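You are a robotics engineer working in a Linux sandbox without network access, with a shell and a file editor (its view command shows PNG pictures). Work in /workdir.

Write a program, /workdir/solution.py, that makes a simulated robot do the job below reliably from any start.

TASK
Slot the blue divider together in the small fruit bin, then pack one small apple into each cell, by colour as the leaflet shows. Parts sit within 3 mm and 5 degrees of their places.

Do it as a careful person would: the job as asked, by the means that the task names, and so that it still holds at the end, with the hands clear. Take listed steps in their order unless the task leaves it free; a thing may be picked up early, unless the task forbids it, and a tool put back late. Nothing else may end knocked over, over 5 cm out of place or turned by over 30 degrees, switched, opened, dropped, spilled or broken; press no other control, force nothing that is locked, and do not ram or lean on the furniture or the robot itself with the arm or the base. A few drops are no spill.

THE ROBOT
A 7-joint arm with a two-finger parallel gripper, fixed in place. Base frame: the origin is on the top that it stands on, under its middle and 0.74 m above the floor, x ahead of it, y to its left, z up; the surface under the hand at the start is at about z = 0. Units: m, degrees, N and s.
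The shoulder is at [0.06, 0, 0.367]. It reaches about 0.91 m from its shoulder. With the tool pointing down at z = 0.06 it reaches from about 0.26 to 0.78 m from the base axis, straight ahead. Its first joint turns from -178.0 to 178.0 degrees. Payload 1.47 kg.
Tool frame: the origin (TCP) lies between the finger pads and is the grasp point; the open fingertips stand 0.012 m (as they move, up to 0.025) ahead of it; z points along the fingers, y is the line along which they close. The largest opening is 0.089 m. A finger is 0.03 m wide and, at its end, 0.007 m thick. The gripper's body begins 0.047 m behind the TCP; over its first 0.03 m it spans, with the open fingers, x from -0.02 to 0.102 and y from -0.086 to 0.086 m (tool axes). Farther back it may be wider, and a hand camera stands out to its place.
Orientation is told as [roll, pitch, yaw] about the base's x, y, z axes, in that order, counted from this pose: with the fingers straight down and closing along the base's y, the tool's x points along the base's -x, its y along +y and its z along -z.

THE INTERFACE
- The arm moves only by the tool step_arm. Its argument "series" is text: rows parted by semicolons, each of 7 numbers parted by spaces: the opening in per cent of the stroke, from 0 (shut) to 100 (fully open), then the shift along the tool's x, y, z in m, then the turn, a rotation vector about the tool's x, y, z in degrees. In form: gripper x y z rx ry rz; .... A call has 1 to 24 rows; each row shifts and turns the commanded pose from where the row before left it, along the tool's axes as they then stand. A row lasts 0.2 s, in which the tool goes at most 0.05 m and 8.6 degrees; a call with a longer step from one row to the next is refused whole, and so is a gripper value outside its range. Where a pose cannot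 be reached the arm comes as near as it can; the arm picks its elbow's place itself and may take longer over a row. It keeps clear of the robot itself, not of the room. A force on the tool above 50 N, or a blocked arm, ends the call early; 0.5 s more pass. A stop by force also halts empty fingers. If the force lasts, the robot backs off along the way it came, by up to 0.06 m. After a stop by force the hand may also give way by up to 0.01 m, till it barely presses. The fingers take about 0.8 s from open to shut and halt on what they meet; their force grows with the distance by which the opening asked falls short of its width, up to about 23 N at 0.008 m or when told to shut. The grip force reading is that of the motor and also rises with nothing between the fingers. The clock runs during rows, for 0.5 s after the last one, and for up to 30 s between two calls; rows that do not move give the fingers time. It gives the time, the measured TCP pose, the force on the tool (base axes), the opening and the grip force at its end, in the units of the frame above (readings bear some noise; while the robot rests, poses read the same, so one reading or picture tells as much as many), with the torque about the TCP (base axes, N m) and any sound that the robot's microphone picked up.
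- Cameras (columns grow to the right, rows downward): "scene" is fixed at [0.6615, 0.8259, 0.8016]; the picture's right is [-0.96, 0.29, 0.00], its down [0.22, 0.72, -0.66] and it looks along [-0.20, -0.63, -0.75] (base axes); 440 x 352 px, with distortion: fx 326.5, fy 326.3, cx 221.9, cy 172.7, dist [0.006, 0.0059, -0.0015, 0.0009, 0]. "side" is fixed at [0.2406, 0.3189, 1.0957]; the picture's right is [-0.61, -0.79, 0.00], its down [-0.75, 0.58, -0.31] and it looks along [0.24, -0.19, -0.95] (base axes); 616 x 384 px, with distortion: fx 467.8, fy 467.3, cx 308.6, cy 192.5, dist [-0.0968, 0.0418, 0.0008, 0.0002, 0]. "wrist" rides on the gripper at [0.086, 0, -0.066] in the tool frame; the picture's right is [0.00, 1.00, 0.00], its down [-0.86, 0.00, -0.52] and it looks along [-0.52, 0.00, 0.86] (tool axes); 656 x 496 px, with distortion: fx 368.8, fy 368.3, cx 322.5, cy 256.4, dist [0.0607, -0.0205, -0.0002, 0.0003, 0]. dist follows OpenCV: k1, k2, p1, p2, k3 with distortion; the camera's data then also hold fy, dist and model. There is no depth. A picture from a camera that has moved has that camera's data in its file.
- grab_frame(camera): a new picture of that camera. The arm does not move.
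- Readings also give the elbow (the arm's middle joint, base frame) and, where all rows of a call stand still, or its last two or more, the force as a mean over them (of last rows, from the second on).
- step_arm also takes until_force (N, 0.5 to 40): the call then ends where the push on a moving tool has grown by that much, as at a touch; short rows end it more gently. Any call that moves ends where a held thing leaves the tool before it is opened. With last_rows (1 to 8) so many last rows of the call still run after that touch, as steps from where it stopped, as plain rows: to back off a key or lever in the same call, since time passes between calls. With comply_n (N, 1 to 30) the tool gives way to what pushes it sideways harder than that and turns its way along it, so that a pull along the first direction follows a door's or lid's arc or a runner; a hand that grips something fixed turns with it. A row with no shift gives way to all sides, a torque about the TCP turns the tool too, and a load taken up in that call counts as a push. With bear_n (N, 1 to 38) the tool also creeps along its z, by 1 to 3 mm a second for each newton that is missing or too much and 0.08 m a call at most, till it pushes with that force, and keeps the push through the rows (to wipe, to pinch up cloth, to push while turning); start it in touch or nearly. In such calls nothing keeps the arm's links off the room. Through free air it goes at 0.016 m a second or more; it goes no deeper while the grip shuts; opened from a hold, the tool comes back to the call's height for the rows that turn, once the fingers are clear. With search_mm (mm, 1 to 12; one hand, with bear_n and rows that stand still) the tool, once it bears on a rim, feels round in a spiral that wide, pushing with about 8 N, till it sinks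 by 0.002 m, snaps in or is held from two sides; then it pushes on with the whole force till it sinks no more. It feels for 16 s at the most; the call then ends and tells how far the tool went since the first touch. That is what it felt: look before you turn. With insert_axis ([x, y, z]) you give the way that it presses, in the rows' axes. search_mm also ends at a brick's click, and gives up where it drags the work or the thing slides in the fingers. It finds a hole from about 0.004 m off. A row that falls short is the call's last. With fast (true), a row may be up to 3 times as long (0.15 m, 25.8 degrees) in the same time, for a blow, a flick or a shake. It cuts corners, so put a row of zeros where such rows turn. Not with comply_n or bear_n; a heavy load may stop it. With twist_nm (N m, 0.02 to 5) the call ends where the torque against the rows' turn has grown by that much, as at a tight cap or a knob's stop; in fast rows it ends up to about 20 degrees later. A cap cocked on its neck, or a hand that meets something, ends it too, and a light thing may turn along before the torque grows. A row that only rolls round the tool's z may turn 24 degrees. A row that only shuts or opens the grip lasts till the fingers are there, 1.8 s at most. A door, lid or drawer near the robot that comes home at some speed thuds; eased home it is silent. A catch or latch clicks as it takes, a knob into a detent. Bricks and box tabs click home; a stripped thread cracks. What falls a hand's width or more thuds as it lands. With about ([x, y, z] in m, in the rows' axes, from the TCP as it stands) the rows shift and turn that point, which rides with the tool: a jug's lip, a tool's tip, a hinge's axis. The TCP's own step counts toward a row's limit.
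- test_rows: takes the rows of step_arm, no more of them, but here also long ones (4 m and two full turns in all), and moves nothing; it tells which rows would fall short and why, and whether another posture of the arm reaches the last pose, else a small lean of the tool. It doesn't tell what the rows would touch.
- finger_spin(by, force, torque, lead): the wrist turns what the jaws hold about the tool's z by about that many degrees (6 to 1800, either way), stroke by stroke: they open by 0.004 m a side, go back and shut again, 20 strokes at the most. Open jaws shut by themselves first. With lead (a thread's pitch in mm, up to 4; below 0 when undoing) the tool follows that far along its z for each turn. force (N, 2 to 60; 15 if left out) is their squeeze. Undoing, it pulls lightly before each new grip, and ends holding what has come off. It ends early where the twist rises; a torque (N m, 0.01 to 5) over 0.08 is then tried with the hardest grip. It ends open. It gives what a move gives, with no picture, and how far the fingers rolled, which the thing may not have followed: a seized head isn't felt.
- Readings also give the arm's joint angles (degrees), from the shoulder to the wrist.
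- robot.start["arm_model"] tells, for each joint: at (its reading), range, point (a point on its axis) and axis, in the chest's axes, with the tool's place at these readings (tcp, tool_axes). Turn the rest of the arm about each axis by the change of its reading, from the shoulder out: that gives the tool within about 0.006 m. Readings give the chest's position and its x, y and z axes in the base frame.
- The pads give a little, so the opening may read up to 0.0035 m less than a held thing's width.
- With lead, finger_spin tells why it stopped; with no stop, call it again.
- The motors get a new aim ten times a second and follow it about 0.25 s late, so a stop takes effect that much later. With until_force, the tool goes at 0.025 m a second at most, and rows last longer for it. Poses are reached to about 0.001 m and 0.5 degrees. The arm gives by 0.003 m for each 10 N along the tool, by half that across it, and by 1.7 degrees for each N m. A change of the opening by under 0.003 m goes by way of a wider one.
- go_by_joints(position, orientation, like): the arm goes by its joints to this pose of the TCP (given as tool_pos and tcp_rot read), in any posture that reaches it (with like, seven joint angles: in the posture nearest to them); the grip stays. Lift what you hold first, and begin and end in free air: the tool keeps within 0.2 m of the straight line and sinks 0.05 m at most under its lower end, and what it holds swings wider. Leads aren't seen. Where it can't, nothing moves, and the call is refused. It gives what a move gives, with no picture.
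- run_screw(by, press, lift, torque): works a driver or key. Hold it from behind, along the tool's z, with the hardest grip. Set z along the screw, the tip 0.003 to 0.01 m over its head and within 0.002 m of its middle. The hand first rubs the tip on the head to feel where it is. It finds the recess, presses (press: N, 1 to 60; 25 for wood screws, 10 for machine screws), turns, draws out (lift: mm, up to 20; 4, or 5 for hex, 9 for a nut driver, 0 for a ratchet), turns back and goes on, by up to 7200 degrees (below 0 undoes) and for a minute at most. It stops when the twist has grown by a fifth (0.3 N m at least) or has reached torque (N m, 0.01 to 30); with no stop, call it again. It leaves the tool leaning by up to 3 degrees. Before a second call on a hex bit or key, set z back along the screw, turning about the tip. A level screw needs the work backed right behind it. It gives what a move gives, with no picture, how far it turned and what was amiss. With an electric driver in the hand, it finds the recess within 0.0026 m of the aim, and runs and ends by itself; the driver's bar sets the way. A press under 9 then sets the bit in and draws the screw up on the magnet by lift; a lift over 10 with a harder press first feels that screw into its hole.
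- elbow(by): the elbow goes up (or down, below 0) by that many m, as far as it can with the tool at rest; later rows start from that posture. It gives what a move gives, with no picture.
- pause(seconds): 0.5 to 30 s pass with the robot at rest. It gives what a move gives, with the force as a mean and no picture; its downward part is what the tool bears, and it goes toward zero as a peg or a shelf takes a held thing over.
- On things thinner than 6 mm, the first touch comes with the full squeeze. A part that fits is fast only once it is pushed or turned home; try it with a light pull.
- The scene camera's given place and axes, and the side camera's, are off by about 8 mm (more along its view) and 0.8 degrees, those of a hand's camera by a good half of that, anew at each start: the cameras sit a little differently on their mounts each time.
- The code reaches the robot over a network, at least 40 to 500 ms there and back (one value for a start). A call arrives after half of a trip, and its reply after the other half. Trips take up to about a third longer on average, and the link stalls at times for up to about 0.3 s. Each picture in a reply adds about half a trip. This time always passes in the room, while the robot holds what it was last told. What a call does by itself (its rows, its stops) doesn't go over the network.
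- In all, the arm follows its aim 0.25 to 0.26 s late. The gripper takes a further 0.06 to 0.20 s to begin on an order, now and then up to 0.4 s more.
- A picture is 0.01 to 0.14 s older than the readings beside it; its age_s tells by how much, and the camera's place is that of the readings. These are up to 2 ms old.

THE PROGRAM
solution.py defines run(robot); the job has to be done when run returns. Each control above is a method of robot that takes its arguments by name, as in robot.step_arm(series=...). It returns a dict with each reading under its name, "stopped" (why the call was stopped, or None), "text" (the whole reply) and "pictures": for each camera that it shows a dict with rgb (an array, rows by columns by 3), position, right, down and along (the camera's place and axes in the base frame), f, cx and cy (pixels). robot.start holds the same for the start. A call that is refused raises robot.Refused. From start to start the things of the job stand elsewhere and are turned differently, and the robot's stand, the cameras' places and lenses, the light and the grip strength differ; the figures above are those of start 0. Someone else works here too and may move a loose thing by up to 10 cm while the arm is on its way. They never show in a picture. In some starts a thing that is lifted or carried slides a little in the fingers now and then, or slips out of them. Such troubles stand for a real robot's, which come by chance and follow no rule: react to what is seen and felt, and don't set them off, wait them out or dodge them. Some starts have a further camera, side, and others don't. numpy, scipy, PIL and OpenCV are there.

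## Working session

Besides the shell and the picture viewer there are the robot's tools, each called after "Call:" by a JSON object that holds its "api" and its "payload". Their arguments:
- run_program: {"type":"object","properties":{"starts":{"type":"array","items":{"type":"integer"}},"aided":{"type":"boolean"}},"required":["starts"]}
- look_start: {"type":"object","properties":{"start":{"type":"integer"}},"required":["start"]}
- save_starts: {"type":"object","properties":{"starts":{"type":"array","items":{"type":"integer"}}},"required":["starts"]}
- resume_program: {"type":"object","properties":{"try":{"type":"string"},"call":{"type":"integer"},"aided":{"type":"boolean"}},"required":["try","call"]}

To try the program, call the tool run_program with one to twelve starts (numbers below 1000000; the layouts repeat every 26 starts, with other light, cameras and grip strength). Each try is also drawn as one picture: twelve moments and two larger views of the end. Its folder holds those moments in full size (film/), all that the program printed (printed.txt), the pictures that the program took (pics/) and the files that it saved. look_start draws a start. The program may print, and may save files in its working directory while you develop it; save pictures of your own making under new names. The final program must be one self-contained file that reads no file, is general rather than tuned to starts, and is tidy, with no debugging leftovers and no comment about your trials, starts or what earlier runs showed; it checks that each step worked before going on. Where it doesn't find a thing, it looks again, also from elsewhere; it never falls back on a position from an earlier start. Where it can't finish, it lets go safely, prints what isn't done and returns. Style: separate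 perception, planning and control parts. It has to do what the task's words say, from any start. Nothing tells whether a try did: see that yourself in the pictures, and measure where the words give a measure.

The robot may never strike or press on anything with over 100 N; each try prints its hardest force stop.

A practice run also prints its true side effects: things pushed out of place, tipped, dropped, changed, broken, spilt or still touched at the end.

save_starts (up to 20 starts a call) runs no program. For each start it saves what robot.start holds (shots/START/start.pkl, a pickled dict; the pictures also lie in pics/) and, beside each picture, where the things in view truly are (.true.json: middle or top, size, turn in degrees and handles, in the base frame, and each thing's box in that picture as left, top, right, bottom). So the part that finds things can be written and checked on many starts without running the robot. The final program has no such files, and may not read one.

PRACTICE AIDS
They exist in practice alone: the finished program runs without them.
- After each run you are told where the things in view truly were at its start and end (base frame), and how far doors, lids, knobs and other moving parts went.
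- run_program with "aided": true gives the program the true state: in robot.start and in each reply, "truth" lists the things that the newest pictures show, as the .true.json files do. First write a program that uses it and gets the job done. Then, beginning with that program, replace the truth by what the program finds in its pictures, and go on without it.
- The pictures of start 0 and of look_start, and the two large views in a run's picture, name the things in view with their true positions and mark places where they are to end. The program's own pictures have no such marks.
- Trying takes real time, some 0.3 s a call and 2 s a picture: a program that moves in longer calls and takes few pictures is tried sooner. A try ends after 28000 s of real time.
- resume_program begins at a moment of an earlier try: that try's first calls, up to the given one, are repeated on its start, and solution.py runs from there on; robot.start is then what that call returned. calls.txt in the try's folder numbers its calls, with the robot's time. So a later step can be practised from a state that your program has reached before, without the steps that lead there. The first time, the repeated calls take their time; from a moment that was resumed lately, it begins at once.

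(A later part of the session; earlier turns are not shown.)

```bash
cd /workdir && cat src/10_see.py | head -c 29900
```

```text
# ======================================================================================
# Perception
# ======================================================================================

Strip = namedtuple("Strip", "kind pose")
Apple = namedtuple("Apple", "colour middle outline")   # outline: level offsets from the middle


def colour_mask(rgb, colour):
    r, g, b = np.moveaxis(np.asarray(rgb, np.float32) + 1.0, -1, 0)
    if colour == "orange":
        return (g > 0.40 * r) & (g < 0.77 * r + 25 * (r > 250)) & (b < 0.62 * g) & (b < 0.45 * r) & (r > 60)
    if colour == "red":
        return (g < 0.52 * r) & (b > 0.62 * g) & (b < 0.6 * r) & (r > 45)
    if colour == "yellow":
        return (g > 0.75 * r + 22 * (r > 250)) & (g < 1.12 * r) & (b < 0.57 * g) & (r > 75)
    if colour == "green":
        return (g > 1.12 * r) & (b < 0.6 * g) & (g > 55)
    if colour == "blue":
        deep = (b > 1.9 * r) & (b > 1.45 * g) & (b > 40)
        return deep | ((b > 1.25 * r) & (b > 1.25 * g) & (g > 0.96 * r) & (b > 125))
    raise ValueError(colour)


class View:
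    """A picture with its camera. A mount is the camera's error: a shift and a turn in its axes."""

    def __init__(self, picture, mount=None):
        self.rgb = np.asarray(picture["rgb"], np.float32)
        self.smooth = cv2.GaussianBlur(self.rgb, (0, 0), 0.8)
        self.size = np.array(self.rgb.shape[1::-1])
        self.focal = np.array([picture["f"], picture.get("fy", picture["f"])], float)
        self.centre = np.array([picture["cx"], picture["cy"]], float)
        self.distortion = np.array(picture.get("dist", np.zeros(5)), float)
        axes = np.column_stack([picture["right"], picture["down"], picture["along"]])
        self.told = Pose(np.array(picture["position"], float), Rotation.from_matrix(axes).as_matrix())
        self.set_mount(np.zeros(6) if mount is None else mount)
        self._masks = {}

    def set_mount(self, mount):
        self.camera = self.told @ Pose(mount[:3], turn_by(mount[3:]))

    def mask(self, colour):
        if colour not in self._masks:
            self._masks[colour] = colour_mask(self.smooth, colour)
        return self._masks[colour]

    def project(self, points):
        seen = self.camera.local(points)
        x, y = np.moveaxis(np.clip(seen[..., :2] / np.maximum(seen[..., 2:], 1e-4), -1.5, 1.5), -1, 0)
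        k1, k2, p1, p2, k3 = self.distortion
        rr = x * x + y * y
        gain = 1 + rr * (k1 + rr * (k2 + rr * k3))
        bent = [x * gain + 2 * p1 * x * y + p2 * (rr + 2 * x * x),
                y * gain + 2 * p2 * x * y + p1 * (rr + 2 * y * y)]
        return np.stack(bent, -1) * self.focal + self.centre

    def rays(self, pixels):
        flat = (np.asarray(pixels, float).reshape(-1, 1, 2) - self.centre) / self.focal
        straight = cv2.undistortPoints(flat, np.eye(3), self.distortion)[:, 0]
        return unit(np.column_stack([straight, np.ones(len(straight))])) @ self.camera.R.T

    def on_level(self, pixels, z):
        """Where the pixels' rays meet the height z; far away for rays that never do."""
        rays = self.rays(pixels)
        return self.camera.p + rays * ((z - self.camera.p[2]) / np.minimum(rays[:, 2:], -1e-3))

    def inside(self, pixels, margin=0):
        return ((pixels >= margin) & (pixels <= self.size - 1 - margin)).all(-1)

    def pixels_per_metre(self, point):
        return self.focal[0] / max(self.camera.local(point)[2], 1e-3)

    def share(self, colour, points):
        """The share of the points in view that show the colour; None if most are out of view."""
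        pixels = self.project(points)
        seen = self.inside(pixels)
        return float(sample(self.mask(colour), pixels[seen]).mean()) if seen.mean() > 0.5 else None


def sample(image, pixels):
    return map_coordinates(np.asarray(image, np.float32), [pixels[..., 1], pixels[..., 0]],
                           order=1, mode="nearest")


def blobs(mask, least_area):
    """The pixels of each connected patch of the mask, largest first."""
    _, labels, stats, _ = cv2.connectedComponentsWithStats(mask.astype(np.uint8))
    areas = stats[1:, cv2.CC_STAT_AREA]
    return [np.argwhere(labels == i + 1)[:, ::-1].astype(float)
            for i in np.argsort(-areas) if areas[i] >= least_area]


def find_edges(view, channel, pixels, normals, reach, least_step):
    """Where the channel falls most steeply along each normal, and whether that is a clear edge."""
    offsets = np.arange(-reach - 1, reach + 1.01, 0.25)
    lines = pixels[:, None] + offsets[None, :, None] * normals[:, None]
    profile = sample(channel, lines)
    fall = profile[:, :-8] - profile[:, 8:]
    best = fall.argmax(1)
    rows = np.arange(len(best))
    near = np.abs(np.arange(fall.shape[1]) - best[:, None]) <= 6
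    weight = np.maximum(fall - 0.6 * fall[rows, best][:, None], 0) * near + 1e-9
    offset = (weight * offsets[4:-4]).sum(1) / weight.sum(1)
    clear = (view.inside(lines, 1).all(1) & (fall[rows, best] > least_step)
             & (best > 0) & (best < fall.shape[1] - 1))
    return pixels + offset[:, None] * normals, clear


class Outline:
    """The convex outline of a patch of pixels, to be compared with that of a convex shape."""

    DIRECTIONS = np.column_stack([np.cos(np.arange(72) * np.pi / 36), np.sin(np.arange(72) * np.pi / 36)])

    def __init__(self, view, pixels, grow=0.5):
        self.view = view
        extent = pixels @ self.DIRECTIONS.T
        self.extent = extent.max(0) + grow
        self.known = view.inside(pixels[extent.argmax(0)], 2)

    def errors(self, corners):
        """By how many pixels the shape reaches past the patch, in each direction."""
        over = (self.view.project(corners) @ self.DIRECTIONS.T).max(0) - self.extent
        return np.where(self.known, over, np.minimum(over, 0))


# ---- the bin -------------------------------------------------------------------------

def spot_bin(view):
    """The bin's rough pose from its orange outline, or None."""
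    mask = cv2.morphologyEx(view.mask("orange").astype(np.uint8), cv2.MORPH_OPEN, np.ones((3, 3)))
    divider = view.mask("blue") | view.mask("red") | view.mask("yellow") | view.mask("green")
    filled = cv2.morphologyEx(mask, cv2.MORPH_CLOSE, np.ones((15, 15))).astype(bool)
    best = None
    for pixels in blobs(mask.astype(bool) | (filled & divider), 600)[:2]:
        outline = Outline(view, pixels)
        middle = view.on_level(pixels.mean(0), BIN_RIM)[0]
        scale = view.pixels_per_metre(middle)
        for heading in range(0, 180, 30):
            fit = least_squares(
                lambda v: outline.errors(upright(v[0], v[1], 0, v[2]).apply(bin_corners())) / scale,
                [middle[0], middle[1], heading], loss="cauchy", f_scale=0.004, x_scale=[0.01, 0.01, 5])
            if np.median(np.abs(fit.fun)) < 0.012 and (best is None or fit.cost < best.cost):
                best = fit
    return None if best is None else upright(best.x[0], best.x[1], 0, best.x[2])


def align_on_bin(view, bin_pose):
    """The mount of a fixed camera that puts the bin, whose pose is known, where the view shows it."""
    seen = spot_bin(view)
    if seen is None:
        return np.zeros(6)
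    pixels = view.project(turned_like(seen, bin_pose).apply(bin_corners()))

    def errors(mount):
        view.set_mount(mount)
        off = view.project(bin_pose.apply(bin_corners())) - pixels
        return np.append(off.ravel() / 2, mount / ([0.01] * 3 + [0.8] * 3))

    return least_squares(errors, np.zeros(6), x_scale=[0.01] * 3 + [0.8] * 3).x


def rim_edges(view, pose, reach):
    """The rim's edges that face the camera cleanly, found near where the pose puts them.

    Gives the points in the bin's frame, the axis that each one's edge fixes, the pixels found,
    the edges' normals in the picture, and how many points were looked for.
    """
    eye = pose.local(view.camera.p)
    r, g, b = np.moveaxis(view.rgb, -1, 0)
    kinds = [(BIN_OUTER, BIN_RIM - 0.0003, r - b, 0.0, 25), (BIN_INNER, BIN_RIM + 0.0003, -g, 0.03, 15)]
    found, sought, lit = [], 0, view.smooth[..., 0] > 70
    for (half, z, channel, inset, step), axis, side in itertools.product(kinds[:2 if reach <= 4 else 1], (0, 1), (-1, 1)):
        if side * eye[axis] > half[axis] - inset:
            continue
        points = np.full((40, 3), z)
        points[:, axis] = side * half[axis]
        points[:, 1 - axis] = np.linspace(-0.9, 0.9, 40) * half[1 - axis]
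        pixels = view.project(pose.apply(points))
        along = unit(view.project(pose.apply(points + 0.001 * np.eye(3)[1 - axis])) - pixels + 1e-9)
        outward = view.project(pose.apply(points + 0.001 * side * np.eye(3)[axis])) - pixels
        normals = unit(outward - (outward * along).sum(1, keepdims=True) * along + 1e-9)
        edges, clear = find_edges(view, channel, pixels, normals, reach, step)
        clear &= sample(view.mask("orange"), edges - 2.5 * normals) > 0.5
        sought += (view.inside(pixels, 8) & (sample(lit, pixels) > 0.5)).sum()
        found.append((points[clear], np.full(clear.sum(), axis), edges[clear], normals[clear]))
    return [np.concatenate(part) for part in zip(*found)] + [sought]


def rim_errors(view, pose, edges):
    points, _, pixels, normals, _ = edges
    return ((view.project(pose.apply(points)) - pixels) * normals).sum(1)


def rim_is_matched(view, pose, edges):
    good = np.abs(rim_errors(view, pose, edges)) < 1.0
    return good.sum() > 0.55 * edges[4] and min((good & (edges[1] == axis)).sum() for axis in (0, 1)) >= 12


def bin_is_there(view, pose):
    """Whether what the view shows of the rim is where the pose puts it."""
    edges = rim_edges(view, pose, 4)
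    good = np.abs(rim_errors(view, pose, edges)) < 2.5
    return good.sum() >= max(12, 0.3 * edges[4])


def fit_bin(view, guess):
    """The bin's exact pose from a guess that is a few millimetres off at most, or None."""
    v = np.array([guess.p[0], guess.p[1], guess.heading])

    def pose_of(v):
        return upright(v[0], v[1], guess.p[2], v[2])

    for reach in (12, 6, 3, 3):
        edges = rim_edges(view, pose_of(v), reach)
        start = v
        v = least_squares(lambda v: np.append(rim_errors(view, pose_of(v), edges), (v - start) / [0.01, 0.01, 4]),
                          v, loss="cauchy", f_scale=reach / 6, x_scale=[0.001, 0.001, 0.4]).x
    return pose_of(v) if rim_is_matched(view, pose_of(v), edges) else None


def calibrate_on_bin(views, guess):
    """The bin's pose and the hand camera's mount from several views of the bin, or None."""
    v = np.array([guess.p[0], guess.p[1], 0.0, guess.heading, 0, 0, 0, 0, 0, 0])
    spread = np.array([1, 1, 0.0002, 100] + [0.005] * 3 + [0.6] * 3)
    prior = v.copy()

    def mounted(v):
        for view in views:
            view.set_mount(v[4:])
        return upright(*v[:4])

    def errors(v):
        pose = mounted(v)
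        return np.concatenate([rim_errors(view, pose, e) for view, e in zip(views, edges)] + [(v - prior) / spread])

    for reach in (24, 14, 8, 3, 3):
        pose = mounted(v)
        edges = [rim_edges(view, pose, reach) for view in views]
        v = least_squares(errors, v, loss="cauchy", f_scale=reach / 6,
                          x_scale=[0.001] * 3 + [0.3] + [0.001] * 3 + [0.2] * 3).x
    pose = mounted(v)
    if all(rim_is_matched(view, pose, e) for view, e in zip(views, edges)):
        return pose, v[4:]
    return None


# ---- the leaflet ---------------------------------------------------------------------

def saturation(rgb):
    return 1 - (rgb.min(-1) + 8) / (rgb.max(-1) + 8)


def sheet_samples():
    """Points of the leaflet that are printed in colour, and points close by them that are blank."""
    square = np.array([place for place in grid(*[[-1, -0.5, 0, 0.5, 1]] * 2) if np.abs(place).max() == 1])
    pictures = ([(middle, SKETCH_SIDES) for middle in SKETCHES]
                + [(CLOSE_UP, np.diag(CLOSE_UP_HALF)), (PLAN, np.diag(PLAN_HALF))])
    printed = np.vstack([middle + size * square @ sides for middle, sides in pictures for size in (0.45, 0.88)])
    near = np.vstack([middle + 1.14 * square @ sides for middle, sides in pictures])
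    margins = np.vstack([grid([-0.204, 0.204], np.linspace(0.02, 0.29, 10)),
                         grid(np.linspace(-0.19, 0.19, 14), [0.146, 0.243]), grid(np.linspace(0.08, 0.19, 5), [0.29])])
    return on_sheet(printed), on_sheet(np.vstack([near, margins]))


class LeafletMatch:
    """How much places (x, y, heading) look like the leaflet: colour in its pictures, paper between."""

    def __init__(self, view):
        self.view = view
        colourful = np.clip((saturation(view.smooth) - 0.18) / 0.2, 0, 1)
        paper = (1 - colourful) * (view.smooth.max(-1) > 70)
        self.parts = list(zip(sheet_samples(), (colourful, paper)))

    def scores(self, places, every=1):
        c, s = np.cos(np.radians(places[:, 2:])), np.sin(np.radians(places[:, 2:]))
        score = 1.0
        for points, image in self.parts:
            x, y, z = points[::every].T
            world = np.stack([places[:, :1] + c * x - s * y, places[:, 1:2] + s * x + c * y, z + 0 * c], -1)
            pixels = self.view.project(world)
            score = score * np.where(self.view.inside(pixels), sample(image, pixels), 0.4).mean(1)
        return score


def spot_leaflet(view, around, reach):
    """The leaflet's pose within reach of a point, facing the robot's side, or None."""
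    match = LeafletMatch(view)
    steps = np.arange(-reach, reach + 0.001, 0.025)
    places = grid(around[0] + steps, around[1] + steps, np.arange(-180, 180, 10))
    facing = wrap(places[:, 2] + 90 - np.degrees(np.arctan2(places[:, 1], places[:, 0])))
    places = places[(np.abs(facing) < 70) & (np.hypot(places[:, 0], places[:, 1]) > 0.3)]
    if len(places) == 0:
        return None
    scores = np.concatenate([match.scores(part, 5) for part in np.array_split(places, 1 + len(places) // 1000)])
    scale = np.array([0.01, 0.01, 3.0])
    fits = [minimize(lambda v: -match.scores((v * scale)[None])[0], place / scale, method="Nelder-Mead",
                     options={"initial_simplex": place / scale + np.vstack([np.zeros(3), np.eye(3)]), "xatol": 0.02})
            for place in places[np.argsort(-scores)[:8]]]
    best = min(fits, key=lambda fit: fit.fun)
    x, y, heading = best.x * scale
    return upright(x, y, 0, heading) if -best.fun > 0.36 else None


def sheet_colour(view, leaflet, place, radius):
    """The apple colour that is printed at a place on the leaflet, or None."""
    points = leaflet.apply(on_sheet(place + radius * grid(*[np.linspace(-0.7, 0.7, 5)] * 2)))
    shares = {colour: view.share(colour, points) or 0.0 for colour in APPLE_COLOURS}
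    colour = max(shares, key=shares.get)
    return colour if shares[colour] > 0.5 else None


def read_leaflet(view, leaflet):
    """The colour for each (column, row) of the picture "from above" and the colours' order; or None."""
    pitch = CELL_PITCH * PLAN_HALF / BIN_OUTER
    plan = {cell: sheet_colour(view, leaflet, PLAN + pitch * cell, 0.005) for cell in CELLS}
    if None in plan.values():
        return None
    icons = [sheet_colour(view, leaflet, np.array(place), 0.007) for place in STEP_ICONS]
    return plan, list(dict.fromkeys([colour for colour in icons if colour] + list(APPLE_COLOURS)))


def behind_leaflet(view, leaflet, point):
    """Whether the leaflet's sheet is what the view shows in the point's direction."""
    right, up = on_sheet(np.eye(2))
    axes = np.array([right, up, np.cross(right, up)])
    eye, end = leaflet.local([view.camera.p, point]) @ axes.T
    if eye[2] * end[2] >= 0:
        return False
    x, y, _ = eye + (end - eye) * eye[2] / (eye[2] - end[2])
    return abs(x) < LEAFLET_WIDTH / 2 and 0 < y < LEAFLET_SHEET


# ---- the strips ----------------------------------------------------------------------

def spot_colour(view, colour, z, keep):
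    """The middle of the largest gathering of a colour at the height z among the points kept."""
    pixels = np.argwhere(view.mask(colour))[:, ::-1]
    pixels = pixels[::max(1, len(pixels) // 1500)]
    if len(pixels) < 20:
        return None
    points = view.on_level(pixels, z)
    points = points[keep(points)]
    if len(points) < 20:
        return None
    near = np.linalg.norm(points[:, None] - points[None], axis=-1) < 0.16
    return points[near[near.sum(1).argmax()]].mean(0)


def blue_outline(view, pixels):
    """A blue patch's outline, its border found to a part of a pixel."""
    patch = np.zeros(view.rgb.shape[:2], np.uint8)
    patch[pixels[:, 1].astype(int), pixels[:, 0].astype(int)] = 1
    border = np.vstack(cv2.findContours(patch, cv2.RETR_EXTERNAL, cv2.CHAIN_APPROX_NONE)[0])[:, 0].astype(float)
    soft = cv2.GaussianBlur(patch.astype(np.float32), (0, 0), 1.5)
    normals = -unit(np.column_stack([sample(np.gradient(soft, axis=a), border) for a in (1, 0)]) + 1e-9)
    edges, clear = find_edges(view, view.rgb[..., 2] - view.rgb[..., 0], border, normals, 2.5, 20)
    return Outline(view, np.where(clear[:, None], edges, border), grow=0.0)


def find_standing_strips(view, floor):
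    """The strips that stand apart on their edges at the height floor."""
    strips = []
    for pixels in blobs(cv2.morphologyEx(view.mask("blue").astype(np.uint8), cv2.MORPH_CLOSE, np.ones((5, 5))), 200):
        points = view.on_level(pixels[::3], floor + 0.75 * STRIP_HEIGHT)
        along = np.linalg.svd(points - points.mean(0), full_matrices=False)[2][0]
        if not 0.17 < np.ptp(points @ along) < 0.33 or not view.inside(pixels, 2).all():
            continue
        outline = blue_outline(view, pixels)
        middle = points.mean(0)
        scale = view.pixels_per_metre(middle)

        def pose_of(v):
            return (upright(v[0], v[1], floor, v[2]) @ Pose(np.zeros(3), turn("x", v[3]))
                    @ upright(0, 0, STRIP_HEIGHT / 2, 0))

        def errors(v, kind):
            return np.append(outline.errors(pose_of(v).apply(strip_corners(kind))) / scale, v[3] * 3e-5)

        heading = np.degrees(np.arctan2(along[1], along[0]))
        fits = [(least_squares(errors, [middle[0], middle[1], heading, lean], args=(kind,), loss="soft_l1",
                               f_scale=0.0005, x_scale=[0.001, 0.001, 0.5, 2]), kind)
                for kind in STRIP_LENGTH for lean in (-6, 6)]
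        fit, kind = min(fits, key=lambda pair: pair[0].cost)
        if np.abs(fit.fun).max() < 0.003 and abs(fit.x[3]) < 25:
            strips.append(Strip(kind, pose_of(fit.x)))
    return strips


def strip_is_there(view, strip):
    """Whether a close view shows the strip's top edge where it is thought to be."""
    side = np.sign(strip.pose.local(view.camera.p)[0])
    shares = [view.share("blue", strip.pose.apply(grid(side * np.linspace(0, 0.075, 30), [y], [STRIP_HEIGHT / 2]))) or 0.0
              for y in (0, -0.005, 0.005)]
    return shares[0] > 0.8 and min(shares[1:]) < 0.3


def slot_is_filled(view, bin_pose, slot):
    """Whether a strip's top edge shows, blue against the orange, all along the slot."""
    half = STRIP_LENGTH[slot.kind] / 2 - 0.006
    along = np.concatenate([np.linspace(a, b, 20) for a, b in ((-half, -0.06), (-0.03, 0.03), (0.06, half))])
    pixels = view.project((bin_pose @ slot.pose).apply(grid(along, np.linspace(-0.002, 0.002, 5), [STRIP_HEIGHT / 2])))
    blue = (sample(view.rgb[..., 2] - view.rgb[..., 0], pixels) > 0).reshape(3, 20, 5).any(-1)
    return blue.mean(1).min() > 0.7


# ---- the apples ----------------------------------------------------------------------

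def chroma(rgb):
    logs = np.log(rgb + 12.0)
    return np.stack([logs[..., 0] - logs[..., 1], logs[..., 1] - logs[..., 2]], -1)


def cone(axis, half_angle, count=72):
    """Rays round an axis, and for each the way outward."""
    first = unit(np.cross(axis, [0.3, 0.9, 0.1]))
    angles = np.linspace(0, 2 * np.pi, count, endpoint=False)[:, None]
    outward = np.cos(angles) * first + np.sin(angles) * np.cross(axis, first)
    return np.cos(half_angle) * axis + np.sin(half_angle) * outward, outward


def fit_ball(view, colour, middle):
    """The cone of rays that grazes an apple near middle: axis, half angle and rays; or None."""
    eye = view.camera.p
    axis = unit(middle - eye)
    half_angle = np.arcsin(min(APPLE_RADIUS / np.linalg.norm(middle - eye), 0.9))
    core = view.project(eye + np.vstack([cone(axis, half_angle * f, 24)[0] for f in (0.4, 0.6, 0.75)]))
    core = core[view.inside(core) & (sample(view.mask(colour), core) > 0.5)]
    if len(core) < 20:
        return None
    tones = chroma(view.smooth)
    own = np.median([sample(tones[..., k], core) for k in (0, 1)], axis=1)
    likeness = -np.minimum(np.linalg.norm((tones - own) * [1.5, 1.0], axis=-1), 0.7)
    for share in (0.35, 0.15, 0.1):
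        rays, outward = cone(axis, half_angle)
        pixels = view.project(eye + rays)
        normals = unit(view.project(eye + rays + 0.002 * outward) - pixels + 1e-9)
        reach = max(2.0, round(share * half_angle * view.focal[0]))
        edges, clear = find_edges(view, likeness, pixels, normals, reach, 0.05)
        clear &= sample(view.mask(colour), edges - normals * max(2.0, 0.04 * half_angle * view.focal[0])) > 0.5
        if clear.sum() < 24:
            return None
        rays = view.rays(edges[clear])
        fit = least_squares(lambda v: np.arccos(np.clip(rays @ unit(axis + v[:2] @ outward[[0, 18]]), -1, 1)) - v[2],
                            [0, 0, half_angle], loss="cauchy", f_scale=0.05 * half_angle)
        axis, half_angle = unit(axis + fit.x[:2] @ outward[[0, 18]]), fit.x[2]
    rays = rays[np.abs(fit.fun) < 0.12 * half_angle]
    return (axis, half_angle, rays) if len(rays) >= 24 else None


def measure_apple(view, colour, guess):
    """The apple of that colour near the guess, taken to be at the guess's height; or None."""
    ball = fit_ball(view, colour, guess + APPLE_BULGE * UP)
    if ball is None:
        return None
    axis, half_angle, rays = ball
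    distance = (guess[2] + APPLE_BULGE - view.camera.p[2]) / min(axis[2], -1e-3)
    if not 0.8 < distance * np.sin(half_angle) / APPLE_RADIUS < 1.25:
        return None
    middle = view.camera.p + distance * axis - APPLE_BULGE * UP
    grazed = view.camera.p + rays * distance * np.cos(half_angle)
    return Apple(colour, middle, (grazed - middle)[:, :2])


def apple_is_there(view, apple):
    seen = measure_apple(view, apple.colour, apple.middle)
    note("  there?", seen and (seen.middle - apple.middle) * 1000)
    return seen is not None and level_distance(seen.middle, apple.middle) < 0.007


def cell_is_empty(view, bin_pose, cell):
    disc = bin_pose.apply(cell_middle(cell) + 0.015 * grid(*[np.linspace(-1, 1, 7)] * 2, [0.5]))
    shares = [view.share(colour, disc) for colour in APPLE_COLOURS]
    return None not in shares and max(shares) < 0.4


def find_apples(view, z):
    """Round patches of an apple's colour and size, taken to have their middles at the height z."""
    apples = []
    for colour in APPLE_COLOURS:
        mask = view.mask(colour).astype(np.uint8)
        solid = np.zeros_like(mask)
        contours, family = cv2.findContours(mask, cv2.RETR_CCOMP, cv2.CHAIN_APPROX_SIMPLE)
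        for contour, (_, _, _, parent) in zip(contours, family[0] if contours else []):
            if parent >= 0 and cv2.contourArea(contour) < 0.15 * cv2.contourArea(contours[parent]):
                cv2.drawContours(solid, [contour], -1, 1, -1)
        depth = cv2.distanceTransform(np.pad(mask | solid, 1), cv2.DIST_L2, 5)[1:-1, 1:-1]
        peaks = np.argwhere((depth >= 3) & (depth >= cv2.dilate(depth, np.ones((7, 7)))))
        taken = []
        for row, column in sorted(peaks.tolist(), key=lambda peak: -depth[peak[0], peak[1]]):
            guess = view.on_level([column, row], z + APPLE_BULGE)[0] - APPLE_BULGE * UP
            radius = APPLE_RADIUS * view.pixels_per_metre(guess)
            if (np.hypot(*guess[:2]) > 1.1 or not 0.55 < depth[row, column] / radius < 1.3
                    or any(np.linalg.norm(guess - other) < 1.4 * APPLE_RADIUS for other in taken)):
                continue
            apple = measure_apple(view, colour, guess)
            if apple is not None and stands_out(view, apple):
                taken.append(apple.middle)
                apples.append(apple)
    return apples


def stands_out(view, apple):
    """Whether the apple's disc is of its colour and lies on the table, the tray or the bin."""
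    eye = view.camera.p
    axis, angle = unit(apple.middle + APPLE_BULGE * UP - eye), APPLE_RADIUS / np.linalg.norm(apple.middle - eye)
    disc = eye + np.vstack([cone(axis, angle * f, 24)[0] for f in (0.45, 0.75)])
    ring = view.project(eye + cone(axis, angle * 1.35, 36)[0])
    ring = ring[view.inside(ring)]
    if (view.share(apple.colour, disc) or 0.0) < 0.7 or len(ring) < 12:
        return False
    r, g, _ = np.moveaxis(view.smooth, -1, 0)
    return sample(view.mask(apple.colour), ring).mean() < 0.45 and sample(g > 0.97 * r, ring).mean() < 0.6
```

Call:
{"api": "run_program", "payload": {"starts": [52033,52035,52037,52048,52051,52039,52041,52046,52026,52040,52045,52050], "aided": true}}

```text
start 52033: the program ran to its end; ended at 236 s after 155 calls; force stops 0; side effects: none; picture: runs/021_start52033/film.png
truly, at the start (base frame, m): small fruit bin middle [0.362, 0.278, 0.028], turned -178.0 degrees; long divider strip middle [-0.027, 0.355, 0.03], turned 63.0 degrees; short divider strip middle [0.021, 0.33, 0.03], turned 63.0 degrees; long divider strip middle [0.069, 0.306, 0.03], turned 63.0 degrees; short divider strip middle [0.117, 0.281, 0.03], turned 63.0 degrees; small apple middle [0.581, 0.186, 0.03], turned -179.0 degrees; small apple middle [0.661, 0.188, 0.029], turned -112.0 degrees; small apple middle [0.74, 0.19, 0.029], turned -45.0 degrees; small apple middle [0.579, 0.267, 0.029], turned 22.0 degrees; small apple middle [0.659, 0.267, 0.03], turned 89.0 degrees; small apple middle [0.74, 0.268, 0.029], turned 156.0 degrees; small apple middle [0.579, 0.347, 0.03], turned -137.0 degrees; small apple middle [0.659, 0.349, 0.029], turned -70.0 degrees; small apple middle [0.738, 0.349, 0.03], turned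 -3.0 degrees; strip rack middle [0.045, 0.318, 0.012], turned -27.0 degrees; packing leaflet middle [0.365, 0.607, 0.133], turned -1.0 degrees
truly, at the end (base frame, m): small fruit bin middle [0.362, 0.278, 0.028], turned -178.0 degrees; long divider strip middle [0.363, 0.24, 0.025], turned 2.0 degrees; short divider strip middle [0.021, 0.33, 0.03], turned 63.0 degrees; long divider strip middle [0.069, 0.306, 0.03], turned 63.0 degrees; short divider strip middle [0.117, 0.281, 0.03], turned 63.0 degrees; small apple middle [0.581, 0.186, 0.03], turned -179.0 degrees; small apple middle [0.661, 0.188, 0.029], turned -112.0 degrees; small apple middle [0.74, 0.19, 0.029], turned -45.0 degrees; small apple middle [0.579, 0.267, 0.029], turned 22.0 degrees; small apple middle [0.659, 0.267, 0.03], turned 89.0 degrees; small apple middle [0.74, 0.268, 0.029], turned 156.0 degrees; small apple middle [0.579, 0.347, 0.03], turned -137.0 degrees; small apple middle [0.659, 0.349, 0.029], turned -70.0 degrees; small apple middle [0.738, 0.349, 0.03], turned -3.0 degrees; strip rack middle [0.045, 0.318, 0.012], turned -27.0 degrees; packing leaflet middle [0.365, 0.607, 0.133], turned -1.0 degrees
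Stopped, because a long strip was not found. Not done: the divider, packing the apples.

start 52035: the program ran to its end; ended at 889 s after 540 calls; force stops 1, the hardest at 50 N; side effects: none; picture: runs/021_start52035/film.png
truly, at the start (base frame, m): small fruit bin middle [0.451, -0.032, 0.028], turned -137.0 degrees; long divider strip middle [0.199, 0.266, 0.03], turned 43.0 degrees; short divider strip middle [0.236, 0.227, 0.03], turned 43.0 degrees; long divider strip middle [0.273, 0.187, 0.03], turned 43.0 degrees; short divider strip middle [0.31, 0.148, 0.03], turned 43.0 degrees; small apple middle [0.517, -0.315, 0.03], turned 121.0 degrees; small apple middle [0.56, -0.384, 0.029], turned -172.0 degrees; small apple middle [0.6, -0.451, 0.029], turned -105.0 degrees; small apple middle [0.585, -0.273, 0.029], turned -38.0 degrees; small apple middle [0.627, -0.342, 0.03], turned 29.0 degrees; small apple middle [0.668, -0.412, 0.029], turned 96.0 degrees; small apple middle [0.655, -0.233, 0.03], turned 163.0 degrees; small apple middle [0.697, -0.301, 0.029], turned -130.0 degrees; small apple middle [0.737, -0.369, 0.03], turned -63.0 degrees; packing leaflet middle [0.695, 0.134, 0.133], turned -53.0 degrees; strip rack middle [0.255, 0.207, 0.012], turned -47.0 degrees
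truly, at the end (base frame, m): small fruit bin middle [0.451, -0.034, 0.028], turned -137.0 degrees; long divider strip middle [0.478, -0.062, 0.025], turned 43.0 degrees; short divider strip middle [0.483, -0.003, 0.025], turned -47.0 degrees; long divider strip middle [0.425, -0.005, 0.025], turned 43.0 degrees; short divider strip middle [0.419, -0.064, 0.025], turned -47.0 degrees; small apple middle [0.398, 0.023, 0.031], turned 144.0 degrees; small apple middle [0.569, -0.031, 0.03], turned 136.0 degrees; small apple middle [0.441, -0.151, 0.03], turned -56.0 degrees; small apple middle [0.45, -0.034, 0.03], turned -20.0 degrees; small apple middle [0.504, -0.091, 0.031], turned 52.0 degrees; small apple middle [0.333, -0.038, 0.03], turned 110.0 degrees; small apple middle [0.516, 0.027, 0.031], turned 160.0 degrees; small apple middle [0.464, 0.085, 0.03], turned -111.0 degrees; small apple middle [0.387, -0.094, 0.031], turned -54.0 degrees; strip rack middle [0.256, 0.206, 0.012], turned -47.0 degrees; packing leaflet middle [0.695, 0.134, 0.133], turned -53.0 degrees
The divider is in and the apples are packed.

start 52037: the program ran to its end; ended at 203 s after 103 calls; force stops 0; side effects: none; picture: runs/021_start52037/film.png
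truly, at the start (base frame, m): small fruit bin middle [0.357, 0.285, 0.028], turned 6.0 degrees; long divider strip middle [-0.042, 0.303, 0.03], turned 86.0 degrees; short divider strip middle [0.012, 0.3, 0.03], turned 86.0 degrees; long divider strip middle [0.066, 0.296, 0.03], turned 86.0 degrees; short divider strip middle [0.12, 0.293, 0.03], turned 86.0 degrees; small apple middle [0.591, 0.137, 0.03], turned -175.0 degrees; small apple middle [0.671, 0.145, 0.029], turned -108.0 degrees; small apple middle [0.75, 0.151, 0.029], turned -41.0 degrees; small apple middle [0.584, 0.217, 0.029], turned 26.0 degrees; small apple middle [0.664, 0.223, 0.03], turned 93.0 degrees; small apple middle [0.744, 0.229, 0.029], turned 160.0 degrees; small apple middle [0.578, 0.297, 0.03], turned -133.0 degrees; small apple middle [0.658, 0.305, 0.029], turned -66.0 degrees; small apple middle [0.737, 0.31, 0.03], turned 1.0 degrees; packing leaflet middle [0.361, 0.566, 0.133], turned -1.0 degrees; apple tray middle [0.664, 0.224, 0.007], turned 5.0 degrees
truly, at the end (base frame, m): small fruit bin middle [0.357, 0.285, 0.028], turned 6.0 degrees; long divider strip middle [-0.042, 0.303, 0.03], turned 86.0 degrees; short divider strip middle [0.012, 0.3, 0.03], turned 86.0 degrees; long divider strip middle [0.066, 0.296, 0.03], turned 86.0 degrees; short divider strip middle [0.12, 0.293, 0.03], turned 86.0 degrees; small apple middle [0.591, 0.137, 0.03], turned -175.0 degrees; small apple middle [0.671, 0.145, 0.029], turned -108.0 degrees; small apple middle [0.75, 0.151, 0.029], turned -41.0 degrees; small apple middle [0.584, 0.217, 0.029], turned 26.0 degrees; small apple middle [0.664, 0.223, 0.03], turned 93.0 degrees; small apple middle [0.744, 0.229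, 0.029], turned 160.0 degrees; small apple middle [0.578, 0.297, 0.03], turned -133.0 degrees; small apple middle [0.658, 0.305, 0.029], turned -66.0 degrees; small apple middle [0.737, 0.31, 0.03], turned 1.0 degrees; strip rack middle [0.039, 0.298, 0.012], turned -4.0 degrees; packing leaflet middle [0.361, 0.566, 0.133], turned -1.0 degrees
Stopped, because a long strip was not found. Not done: the divider, packing the apples.

start 52048: the program ran to its end; ended at 157 s after 108 calls; force stops 0; side effects: none; picture: runs/021_start52048/film.png
truly, at the start (base frame, m): small fruit bin middle [0.323, 0.329, 0.028], turned 80.0 degrees; long divider strip middle [-0.042, 0.313, 0.03], turned 81.0 degrees; short divider strip middle [0.011, 0.304, 0.03], turned 81.0 degrees; long divider strip middle [0.064, 0.295, 0.03], turned 81.0 degrees; short divider strip middle [0.118, 0.286, 0.03], turned 81.0 degrees; small apple middle [0.573, 0.202, 0.03], turned 150.0 degrees; small apple middle [0.643, 0.163, 0.029], turned -143.0 degrees; small apple middle [0.712, 0.124, 0.029], turned -76.0 degrees; small apple middle [0.612, 0.272, 0.029], turned -9.0 degrees; small apple middle [0.681, 0.232, 0.03], turned 58.0 degrees; small apple middle [0.751, 0.192, 0.029], turned 125.0 degrees; small apple middle [0.653, 0.341, 0.03], turned -168.0 degrees; small apple middle [0.722, 0.303, 0.029], turned -101.0 degrees; small apple middle [0.791, 0.263, 0.03], turned -34.0 degrees; strip rack middle [0.038, 0.3, 0.012], turned -9.0 degrees; packing leaflet middle [0.356, 0.61, 0.133], turned 0.0 degrees
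truly, at the end (base frame, m): small fruit bin middle [0.323, 0.329, 0.028], turned 80.0 degrees; long divider strip middle [-0.042, 0.313, 0.03], turned 81.0 degrees; short divider strip middle [0.011, 0.304, 0.03], turned 81.0 degrees; long divider strip middle [0.064, 0.295, 0.03], turned 81.0 degrees; short divider strip middle [0.118, 0.286, 0.03], turned 81.0 degrees; small apple middle [0.573, 0.202, 0.03], turned 150.0 degrees; small apple middle [0.643, 0.163, 0.029], turned -143.0 degrees; small apple middle [0.712, 0.124, 0.029], turned -76.0 degrees; small apple middle [0.612, 0.272, 0.029], turned -9.0 degrees; small apple middle [0.681, 0.232, 0.03], turned 58.0 degrees; small apple middle [0.751, 0.192, 0.029], turned 125.0 degrees; small apple middle [0.653, 0.341, 0.03], turned -168.0 degrees; small apple middle [0.722, 0.303, 0.029], turned -101.0 degrees; small apple middle [0.791, 0.263, 0.03], turned -34.0 degrees; strip rack middle [0.038, 0.3, 0.012], turned -9.0 degrees; packing leaflet middle [0.356, 0.61, 0.133], turned 0.0 degrees
Stopped, because a long strip was not found. Not done: the divider, packing the apples.

start 52051: the program ran to its end; ended at 955 s after 468 calls; force stops 0; side effects: none; picture: runs/021_start52051/film.png
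truly, at the start (base frame, m): small fruit bin middle [0.351, 0.28, 0.028], turned -83.0 degrees; long divider strip middle [-0.031, 0.304, 0.03], turned 113.0 degrees; short divider strip middle [0.019, 0.325, 0.03], turned 113.0 degrees; long divider strip middle [0.069, 0.346, 0.03], turned 113.0 degrees; short divider strip middle [0.119, 0.367, 0.03], turned 113.0 degrees; small apple middle [0.571, 0.221, 0.03], turned -180.0 degrees; small apple middle [0.651, 0.222, 0.029], turned -113.0 degrees; small apple middle [0.73, 0.223, 0.029], turned -46.0 degrees; small apple middle [0.57, 0.301, 0.029], turned 21.0 degrees; small apple middle [0.65, 0.301, 0.03], turned 88.0 degrees; small apple middle [0.841, 0.178, 0.025], turned 122.0 degrees; small apple middle [0.57, 0.381, 0.03], turned -138.0 degrees; small apple middle [0.65, 0.382, 0.029], turned -71.0 degrees; small apple middle [0.729, 0.382, 0.03], turned -4.0 degrees; packing leaflet middle [0.466, 0.584, 0.133], turned 3.0 degrees; strip rack middle [0.044, 0.335, 0.012], turned 23.0 degrees
truly, at the end (base frame, m): small fruit bin middle [0.351, 0.28, 0.028], turned -83.0 degrees; long divider strip middle [0.39, 0.285, 0.025], turned 97.0 degrees; short divider strip middle [0.345, 0.324, 0.025], turned 7.0 degrees; long divider strip middle [0.312, 0.276, 0.025], turned 97.0 degrees; short divider strip middle [0.356, 0.237, 0.025], turned 7.0 degrees; small apple middle [0.34, 0.368, 0.031], turned 122.0 degrees; small apple middle [0.262, 0.36, 0.03], turned -101.0 degrees; small apple middle [0.284, 0.185, 0.03], turned -84.0 degrees; small apple middle [0.35, 0.282, 0.03], turned 33.0 degrees; small apple middle [0.428, 0.291, 0.031], turned 136.0 degrees; small apple middle [0.441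, 0.202, 0.03], turned 145.0 degrees; small apple middle [0.274, 0.271, 0.031], turned -152.0 degrees; small apple middle [0.418, 0.38, 0.03], turned -58.0 degrees; small apple middle [0.362, 0.194, 0.031], turned 3.0 degrees; strip rack middle [0.049, 0.337, 0.012], turned 23.0 degrees; packing leaflet middle [0.466, 0.584, 0.133], turned 3.0 degrees
The divider is in and the apples are packed.

start 52039: the program ran to its end; ended at 792 s after 495 calls; force stops 0; side effects: none; picture: runs/021_start52039/film.png
truly, at the start (base frame, m): small fruit bin middle [0.389, -0.234, 0.028], turned 179.0 degrees; long divider strip middle [0.753, -0.133, 0.03], turned -83.0 degrees; short divider strip middle [0.699, -0.14, 0.03], turned -83.0 degrees; long divider strip middle [0.646, -0.146, 0.03], turned -83.0 degrees; short divider strip middle [0.592, -0.153, 0.03], turned -83.0 degrees; small apple middle [0.078, -0.172, 0.03], turned 10.0 degrees; small apple middle [-0.001, -0.188, 0.029], turned 77.0 degrees; small apple middle [-0.078, -0.202, 0.029], turned 144.0 degrees; small apple middle [0.093, -0.251, 0.029], turned -149.0 degrees; small apple middle [0.014, -0.265, 0.03], turned -82.0 degrees; small apple middle [-0.065, -0.279, 0.029], turned -15.0 degrees; small apple middle [0.183, -0.378, 0.026], turned -119.0 degrees; small apple middle [0.028, -0.345, 0.029], turned 119.0 degrees; small apple middle [-0.05, -0.359, 0.03], turned -174.0 degrees; strip rack middle [0.673, -0.143, 0.012], turned -173.0 degrees
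truly, at the end (base frame, m): small fruit bin middle [0.388, -0.234, 0.028], turned 179.0 degrees; long divider strip middle [0.388, -0.273, 0.025], turned -1.0 degrees; short divider strip middle [0.345, -0.233, 0.025], turned -91.0 degrees; long divider strip middle [0.389, -0.195, 0.025], turned -1.0 degrees; short divider strip middle [0.433, -0.235, 0.025], turned -91.0 degrees; small apple middle [0.391, -0.156, 0.031], turned -137.0 degrees; small apple middle [0.476, -0.315, 0.03], turned 131.0 degrees; small apple middle [0.3, -0.311, 0.03], turned -136.0 degrees; small apple middle [0.389, -0.235, 0.03], turned -144.0 degrees; small apple middle [0.388, -0.312, 0.031], turned -83.0 degrees; small apple middle [0.302, -0.155, 0.03], turned 53.0 degrees; small apple middle [0.478, -0.236, 0.031], turned -105.0 degrees; small apple middle [0.479, -0.158, 0.03], turned 113.0 degrees; small apple middle [0.302, -0.234, 0.031], turned -120.0 degrees; strip rack middle [0.674, -0.143, 0.012], turned -173.0 degrees; packing leaflet middle [0.333, -0.56, 0.133], turned 179.0 degrees
The divider is in and the apples are packed.

start 52041: the program ran to its end; ended at 842 s after 478 calls; force stops 0; side effects: none; picture: runs/021_start52041/film.png
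truly, at the start (base frame, m): small fruit bin middle [0.584, 0.12, 0.028], turned -135.0 degrees; long divider strip middle [0.798, 0.409, 0.03], turned -36.0 degrees; short divider strip middle [0.767, 0.365, 0.03], turned -36.0 degrees; long divider strip middle [0.735, 0.321, 0.03], turned -36.0 degrees; short divider strip middle [0.704, 0.277, 0.03], turned -36.0 degrees; small apple middle [0.312, 0.054, 0.03], turned 54.0 degrees; small apple middle [0.265, -0.012, 0.029], turned 121.0 degrees; small apple middle [0.219, -0.076, 0.029], turned -172.0 degrees; small apple middle [0.377, 0.008, 0.029], turned -105.0 degrees; small apple middle [0.33, -0.057, 0.03], turned -38.0 degrees; small apple middle [0.282, -0.123, 0.029], turned 29.0 degrees; small apple middle [0.441, -0.041, 0.03], turned 96.0 degrees; small apple middle [0.395, -0.106, 0.029], turned 163.0 degrees; small apple middle [0.348, -0.169, 0.03], turned -130.0 degrees
truly, at the end (base frame, m): small fruit bin middle [0.584, 0.12, 0.028], turned -135.0 degrees; long divider strip middle [0.611, 0.093, 0.025], turned 45.0 degrees; short divider strip middle [0.552, 0.09, 0.025], turned -45.0 degrees; long divider strip middle [0.556, 0.148, 0.025], turned 45.0 degrees; short divider strip middle [0.615, 0.151, 0.025], turned -45.0 degrees; small apple middle [0.529, 0.175, 0.031], turned 142.0 degrees; small apple middle [0.702, 0.125, 0.03], turned 121.0 degrees; small apple middle [0.576, 0.002, 0.03], turned -163.0 degrees; small apple middle [0.583, 0.121, 0.03], turned -116.0 degrees; small apple middle [0.637, 0.065, 0.031], turned -33.0 degrees; small apple middle [0.464, 0.114, 0.03], turned 29.0 degrees; small apple middle [0.646, 0.182, 0.031], turned 26.0 degrees; small apple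 middle [0.592, 0.239, 0.03], turned 163.0 degrees; small apple middle [0.52, 0.059, 0.031], turned 85.0 degrees; apple tray middle [0.33, -0.058, 0.007], turned -126.0 degrees; packing leaflet middle [0.821, -0.049, 0.133], turned -136.0 degrees
The divider is in and the apples are packed.

start 52046: the program ran to its end; ended at 982 s after 618 calls; force stops 0; side effects: none; picture: runs/021_start52046/film.png
truly, at the start (base frame, m): small fruit bin middle [0.471, 0.091, 0.028], turned -134.0 degrees; long divider strip middle [0.787, 0.301, 0.03], turned -56.0 degrees; short divider strip middle [0.742, 0.271, 0.03], turned -56.0 degrees; long divider strip middle [0.697, 0.24, 0.03], turned -56.0 degrees; short divider strip middle [0.653, 0.21, 0.03], turned -56.0 degrees; small apple middle [0.306, -0.037, 0.03], turned 45.0 degrees; small apple middle [0.249, -0.094, 0.029], turned 112.0 degrees; small apple middle [0.193, -0.149, 0.029], turned 179.0 degrees; small apple middle [0.363, -0.093, 0.029], turned -114.0 degrees; small apple middle [0.305, -0.149, 0.03], turned -47.0 degrees; small apple middle [0.279, -0.392, 0.025], turned -166.0 degrees; small apple middle [0.418, -0.151, 0.03], turned 87.0 degrees; small apple middle [0.362, -0.208, 0.029], turned 154.0 degrees; small apple middle [0.305, -0.263, 0.03], turned -139.0 degrees; packing leaflet middle [0.633, -0.173, 0.133], turned -135.0 degrees; apple tray middle [0.305, -0.15, 0.007], turned -135.0 degrees
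truly, at the end (base frame, m): small fruit bin middle [0.472, 0.092, 0.028], turned -134.0 degrees; long divider strip middle [0.5, 0.065, 0.025], turned 46.0 degrees; short divider strip middle [0.442, 0.061, 0.025], turned -44.0 degrees; long divider strip middle [0.444, 0.12, 0.025], turned 46.0 degrees; short divider strip middle [0.503, 0.124, 0.025], turned -44.0 degrees; small apple middle [0.528, 0.037, 0.031], turned 49.0 degrees; small apple middle [0.478, 0.209, 0.03], turned 102.0 degrees; small apple middle [0.353, 0.083, 0.03], turned 115.0 degrees; small apple middle [0.474, 0.093, 0.03], turned -114.0 degrees; small apple middle [0.416, 0.146, 0.031], turned -44.0 degrees; small apple middle [0.467, -0.025, 0.03], turned -29.0 degrees; small apple middle [0.532, 0.155, 0.031], turned 27.0 degrees; small apple middle [0.59, 0.101, 0.03], turned 164.0 degrees; small apple middle [0.413, 0.028, 0.031], turned -89.0 degrees; apple tray middle [0.305, -0.15, 0.007], turned -135.0 degrees; packing leaflet middle [0.633, -0.173, 0.133], turned -135.0 degrees
The divider is in and the apples are packed.

start 52026: the program ran to its end; ended at 739 s after 408 calls; force stops 0; side effects: none; picture: runs/021_start52026/film.png
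truly, at the start (base frame, m): small fruit bin middle [0.56, 0.144, 0.028], turned -45.0 degrees; long divider strip middle [0.739, 0.461, 0.03], turned -53.0 degrees; short divider strip middle [0.696, 0.428, 0.03], turned -53.0 degrees; long divider strip middle [0.653, 0.395, 0.03], turned -53.0 degrees; short divider strip middle [0.61, 0.363, 0.03], turned -53.0 degrees; small apple middle [0.25, -0.051, 0.03], turned 71.0 degrees; small apple middle [0.226, -0.128, 0.029], turned 138.0 degrees; small apple middle [0.201, -0.203, 0.029], turned -155.0 degrees; small apple middle [0.327, -0.076, 0.029], turned -88.0 degrees; small apple middle [0.301, -0.152, 0.03], turned -21.0 degrees; small apple middle [0.275, -0.229, 0.029], turned 46.0 degrees; small apple middle [0.402, -0.103, 0.03], turned 113.0 degrees; small apple middle [0.378, -0.179, 0.029], turned -180.0 degrees; small apple middle [0.352, -0.254, 0.03], turned -113.0 degrees; apple tray middle [0.301, -0.153, 0.007], turned -109.0 degrees; packing leaflet middle [0.696, -0.165, 0.133], turned -137.0 degrees
truly, at the end (base frame, m): small fruit bin middle [0.56, 0.143, 0.028], turned -45.0 degrees; long divider strip middle [0.532, 0.116, 0.025], turned -45.0 degrees; short divider strip middle [0.528, 0.174, 0.025], turned 45.0 degrees; long divider strip middle [0.588, 0.171, 0.025], turned -45.0 degrees; short divider strip middle [0.591, 0.112, 0.025], turned 45.0 degrees; small apple middle [0.614, 0.199, 0.031], turned 102.0 degrees; small apple middle [0.568, 0.025, 0.03], turned -162.0 degrees; small apple middle [0.442, 0.151, 0.03], turned -78.0 degrees; small apple middle [0.559, 0.143, 0.03], turned -68.0 degrees; small apple middle [0.504, 0.088, 0.031], turned -26.0 degrees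; small apple middle [0.553, 0.261, 0.03], turned 101.0 degrees; small apple middle [0.623, 0.081, 0.031], turned 134.0 degrees; small apple middle [0.679, 0.136, 0.03], turned -180.0 degrees; small apple middle [0.497, 0.205, 0.031], turned -63.0 degrees; packing leaflet middle [0.696, -0.165, 0.133], turned -137.0 degrees; apple tray middle [0.301, -0.153, 0.007], turned -109.0 degrees
The divider is in and the apples are packed.

start 52040: the program ran to its end; ended at 676 s after 418 calls; force stops 0; side effects: none; picture: runs/021_start52040/film.png
truly, at the start (base frame, m): small fruit bin middle [0.43, 0.057, 0.028], turned -40.0 degrees; long divider strip middle [0.795, 0.29, 0.03], turned -61.0 degrees; short divider strip middle [0.748, 0.263, 0.03], turned -61.0 degrees; long divider strip middle [0.701, 0.237, 0.03], turned -61.0 degrees; short divider strip middle [0.654, 0.21, 0.03], turned -61.0 degrees; small apple middle [0.236, -0.081, 0.03], turned 51.0 degrees; small apple middle [0.186, -0.144, 0.029], turned 118.0 degrees; small apple middle [0.136, -0.206, 0.029], turned -175.0 degrees; small apple middle [0.298, -0.131, 0.029], turned -108.0 degrees; small apple middle [0.248, -0.193, 0.03], turned -41.0 degrees; small apple middle [0.196, -0.256, 0.029], turned 26.0 degrees; small apple middle [0.36, -0.183, 0.03], turned 93.0 degrees; small apple middle [0.31, -0.245, 0.029], turned 160.0 degrees; small apple middle [0.26, -0.306, 0.03], turned -133.0 degrees; apple tray middle [0.248, -0.194, 0.007], turned -129.0 degrees; packing leaflet middle [0.643, -0.199, 0.133], turned -133.0 degrees
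truly, at the end (base frame, m): small fruit bin middle [0.43, 0.057, 0.028], turned -40.0 degrees; long divider strip middle [0.405, 0.027, 0.025], turned -40.0 degrees; short divider strip middle [0.396, 0.084, 0.025], turned 50.0 degrees; long divider strip middle [0.455, 0.086, 0.025], turned -40.0 degrees; short divider strip middle [0.464, 0.028, 0.025], turned 50.0 degrees; small apple middle [0.497, -0.001, 0.031], turned 96.0 degrees; small apple middle [0.549, 0.061, 0.03], turned -157.0 degrees; small apple middle [0.312, 0.054, 0.03], turned -90.0 degrees; small apple middle [0.43, 0.056, 0.03], turned -73.0 degrees; small apple middle [0.378, -0.004, 0.031], turned -22.0 degrees; small apple middle [0.412, 0.172, 0.03], turned 107.0 degrees; small apple middle [0.48, 0.115, 0.031], turned 133.0 degrees; small apple middle [0.448, -0.06, 0.03], turned -180.0 degrees; small apple middle [0.363, 0.113, 0.031], turned -59.0 degrees; apple tray middle [0.248, -0.194, 0.007], turned -129.0 degrees; packing leaflet middle [0.643, -0.199, 0.133], turned -133.0 degrees
The divider is in and the apples are packed.

start 52045: the program ran to its end; ended at 947 s after 491 calls; force stops 0; side effects: none; picture: runs/021_start52045/film.png
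truly, at the start (base frame, m): small fruit bin middle [0.415, -0.317, 0.028], turned 169.0 degrees; long divider strip middle [0.825, -0.245, 0.03], turned -106.0 degrees; short divider strip middle [0.773, -0.23, 0.03], turned -106.0 degrees; long divider strip middle [0.722, -0.216, 0.03], turned -106.0 degrees; short divider strip middle [0.67, -0.201, 0.03], turned -106.0 degrees; small apple middle [0.186, -0.284, 0.03], turned -1.0 degrees; small apple middle [0.105, -0.283, 0.029], turned 66.0 degrees; small apple middle [0.026, -0.282, 0.029], turned 133.0 degrees; small apple middle [0.185, -0.364, 0.029], turned -160.0 degrees; small apple middle [0.105, -0.362, 0.03], turned -93.0 degrees; small apple middle [0.024, -0.36, 0.029], turned -26.0 degrees; small apple middle [0.182, -0.444, 0.03], turned 41.0 degrees; small apple middle [0.103, -0.444, 0.029], turned 108.0 degrees; small apple middle [0.023, -0.441, 0.03], turned 175.0 degrees
truly, at the end (base frame, m): small fruit bin middle [0.416, -0.317, 0.028], turned 169.0 degrees; long divider strip middle [0.409, -0.356, 0.025], turned -11.0 degrees; short divider strip middle [0.373, -0.31, 0.025], turned -101.0 degrees; long divider strip middle [0.424, -0.279, 0.025], turned -11.0 degrees; short divider strip middle [0.46, -0.325, 0.025], turned -101.0 degrees; small apple middle [0.503, -0.334, 0.031], turned -28.0 degrees; small apple middle [0.516, -0.258, 0.03], turned 65.0 degrees; small apple middle [0.342, -0.224, 0.03], turned 67.0 degrees; small apple middle [0.416, -0.317, 0.03], turned -155.0 degrees; small apple middle [0.402, -0.393, 0.031], turned -104.0 degrees; small apple middle [0.316, -0.38, 0.03], turned 112.0 degrees; small apple middle [0.432, -0.241, 0.031], turned 150.0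 degrees; small apple middle [0.487, -0.412, 0.03], turned 32.0 degrees; small apple middle [0.33, -0.302, 0.031], turned 135.0 degrees; apple tray middle [0.105, -0.363, 0.007], turned 179.0 degrees; packing leaflet middle [0.445, -0.611, 0.133], turned 178.0 degrees
The divider is in and the apples are packed.

start 52050: the program ran to its end; ended at 306 s after 174 calls; force stops 0; side effects: none; picture: runs/021_start52050/film.png
truly, at the start (base frame, m): small fruit bin middle [0.403, -0.267, 0.028], turned -112.0 degrees; long divider strip middle [0.8, -0.273, 0.03], turned -109.0 degrees; short divider strip middle [0.749, -0.256, 0.03], turned -109.0 degrees; long divider strip middle [0.698, -0.238, 0.03], turned -109.0 degrees; short divider strip middle [0.647, -0.22, 0.03], turned -109.0 degrees; small apple middle [0.156, -0.264, 0.03], turned -11.0 degrees; small apple middle [0.077, -0.25, 0.029], turned 56.0 degrees; small apple middle [-0.001, -0.236, 0.029], turned 123.0 degrees; small apple middle [0.142, -0.343, 0.029], turned -170.0 degrees; small apple middle [0.063, -0.328, 0.03], turned -103.0 degrees; small apple middle [-0.016, -0.312, 0.029], turned -36.0 degrees; small apple middle [0.126, -0.422, 0.03], turned 31.0 degrees; small apple middle [0.048, -0.408, 0.029], turned 98.0 degrees; small apple middle [-0.03, -0.392, 0.03], turned 165.0 degrees; apple tray middle [0.063, -0.328, 0.007], turned 169.0 degrees; packing leaflet middle [0.461, -0.589, 0.133], turned -175.0 degrees
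truly, at the end (base frame, m): small fruit bin middle [0.403, -0.267, 0.028], turned -112.0 degrees; long divider strip middle [0.457, -0.258, 0.035], turned -112.0 degrees; short divider strip middle [0.75, -0.257, 0.03], turned -109.0 degrees; long divider strip middle [0.366, -0.253, 0.025], turned -112.0 degrees; short divider strip middle [0.651, -0.223, 0.03], turned -109.0 degrees; small apple middle [0.156, -0.264, 0.03], turned -11.0 degrees; small apple middle [0.077, -0.25, 0.029], turned 56.0 degrees; small apple middle [-0.001, -0.236, 0.029], turned 123.0 degrees; small apple middle [0.142, -0.343, 0.029], turned -170.0 degrees; small apple middle [0.063, -0.328, 0.03], turned -103.0 degrees; small apple middle [-0.016, -0.312, 0.029], turned -36.0 degrees; small apple middle [0.126, -0.422, 0.03], turned 31.0 degrees; small apple middle [0.048, -0.408, 0.029], turned 98.0 degrees; small apple middle [-0.03, -0.392, 0.03], turned 165.0 degrees
Stopped, because a long strip was not found. Not done: the divider, packing the apples.
```

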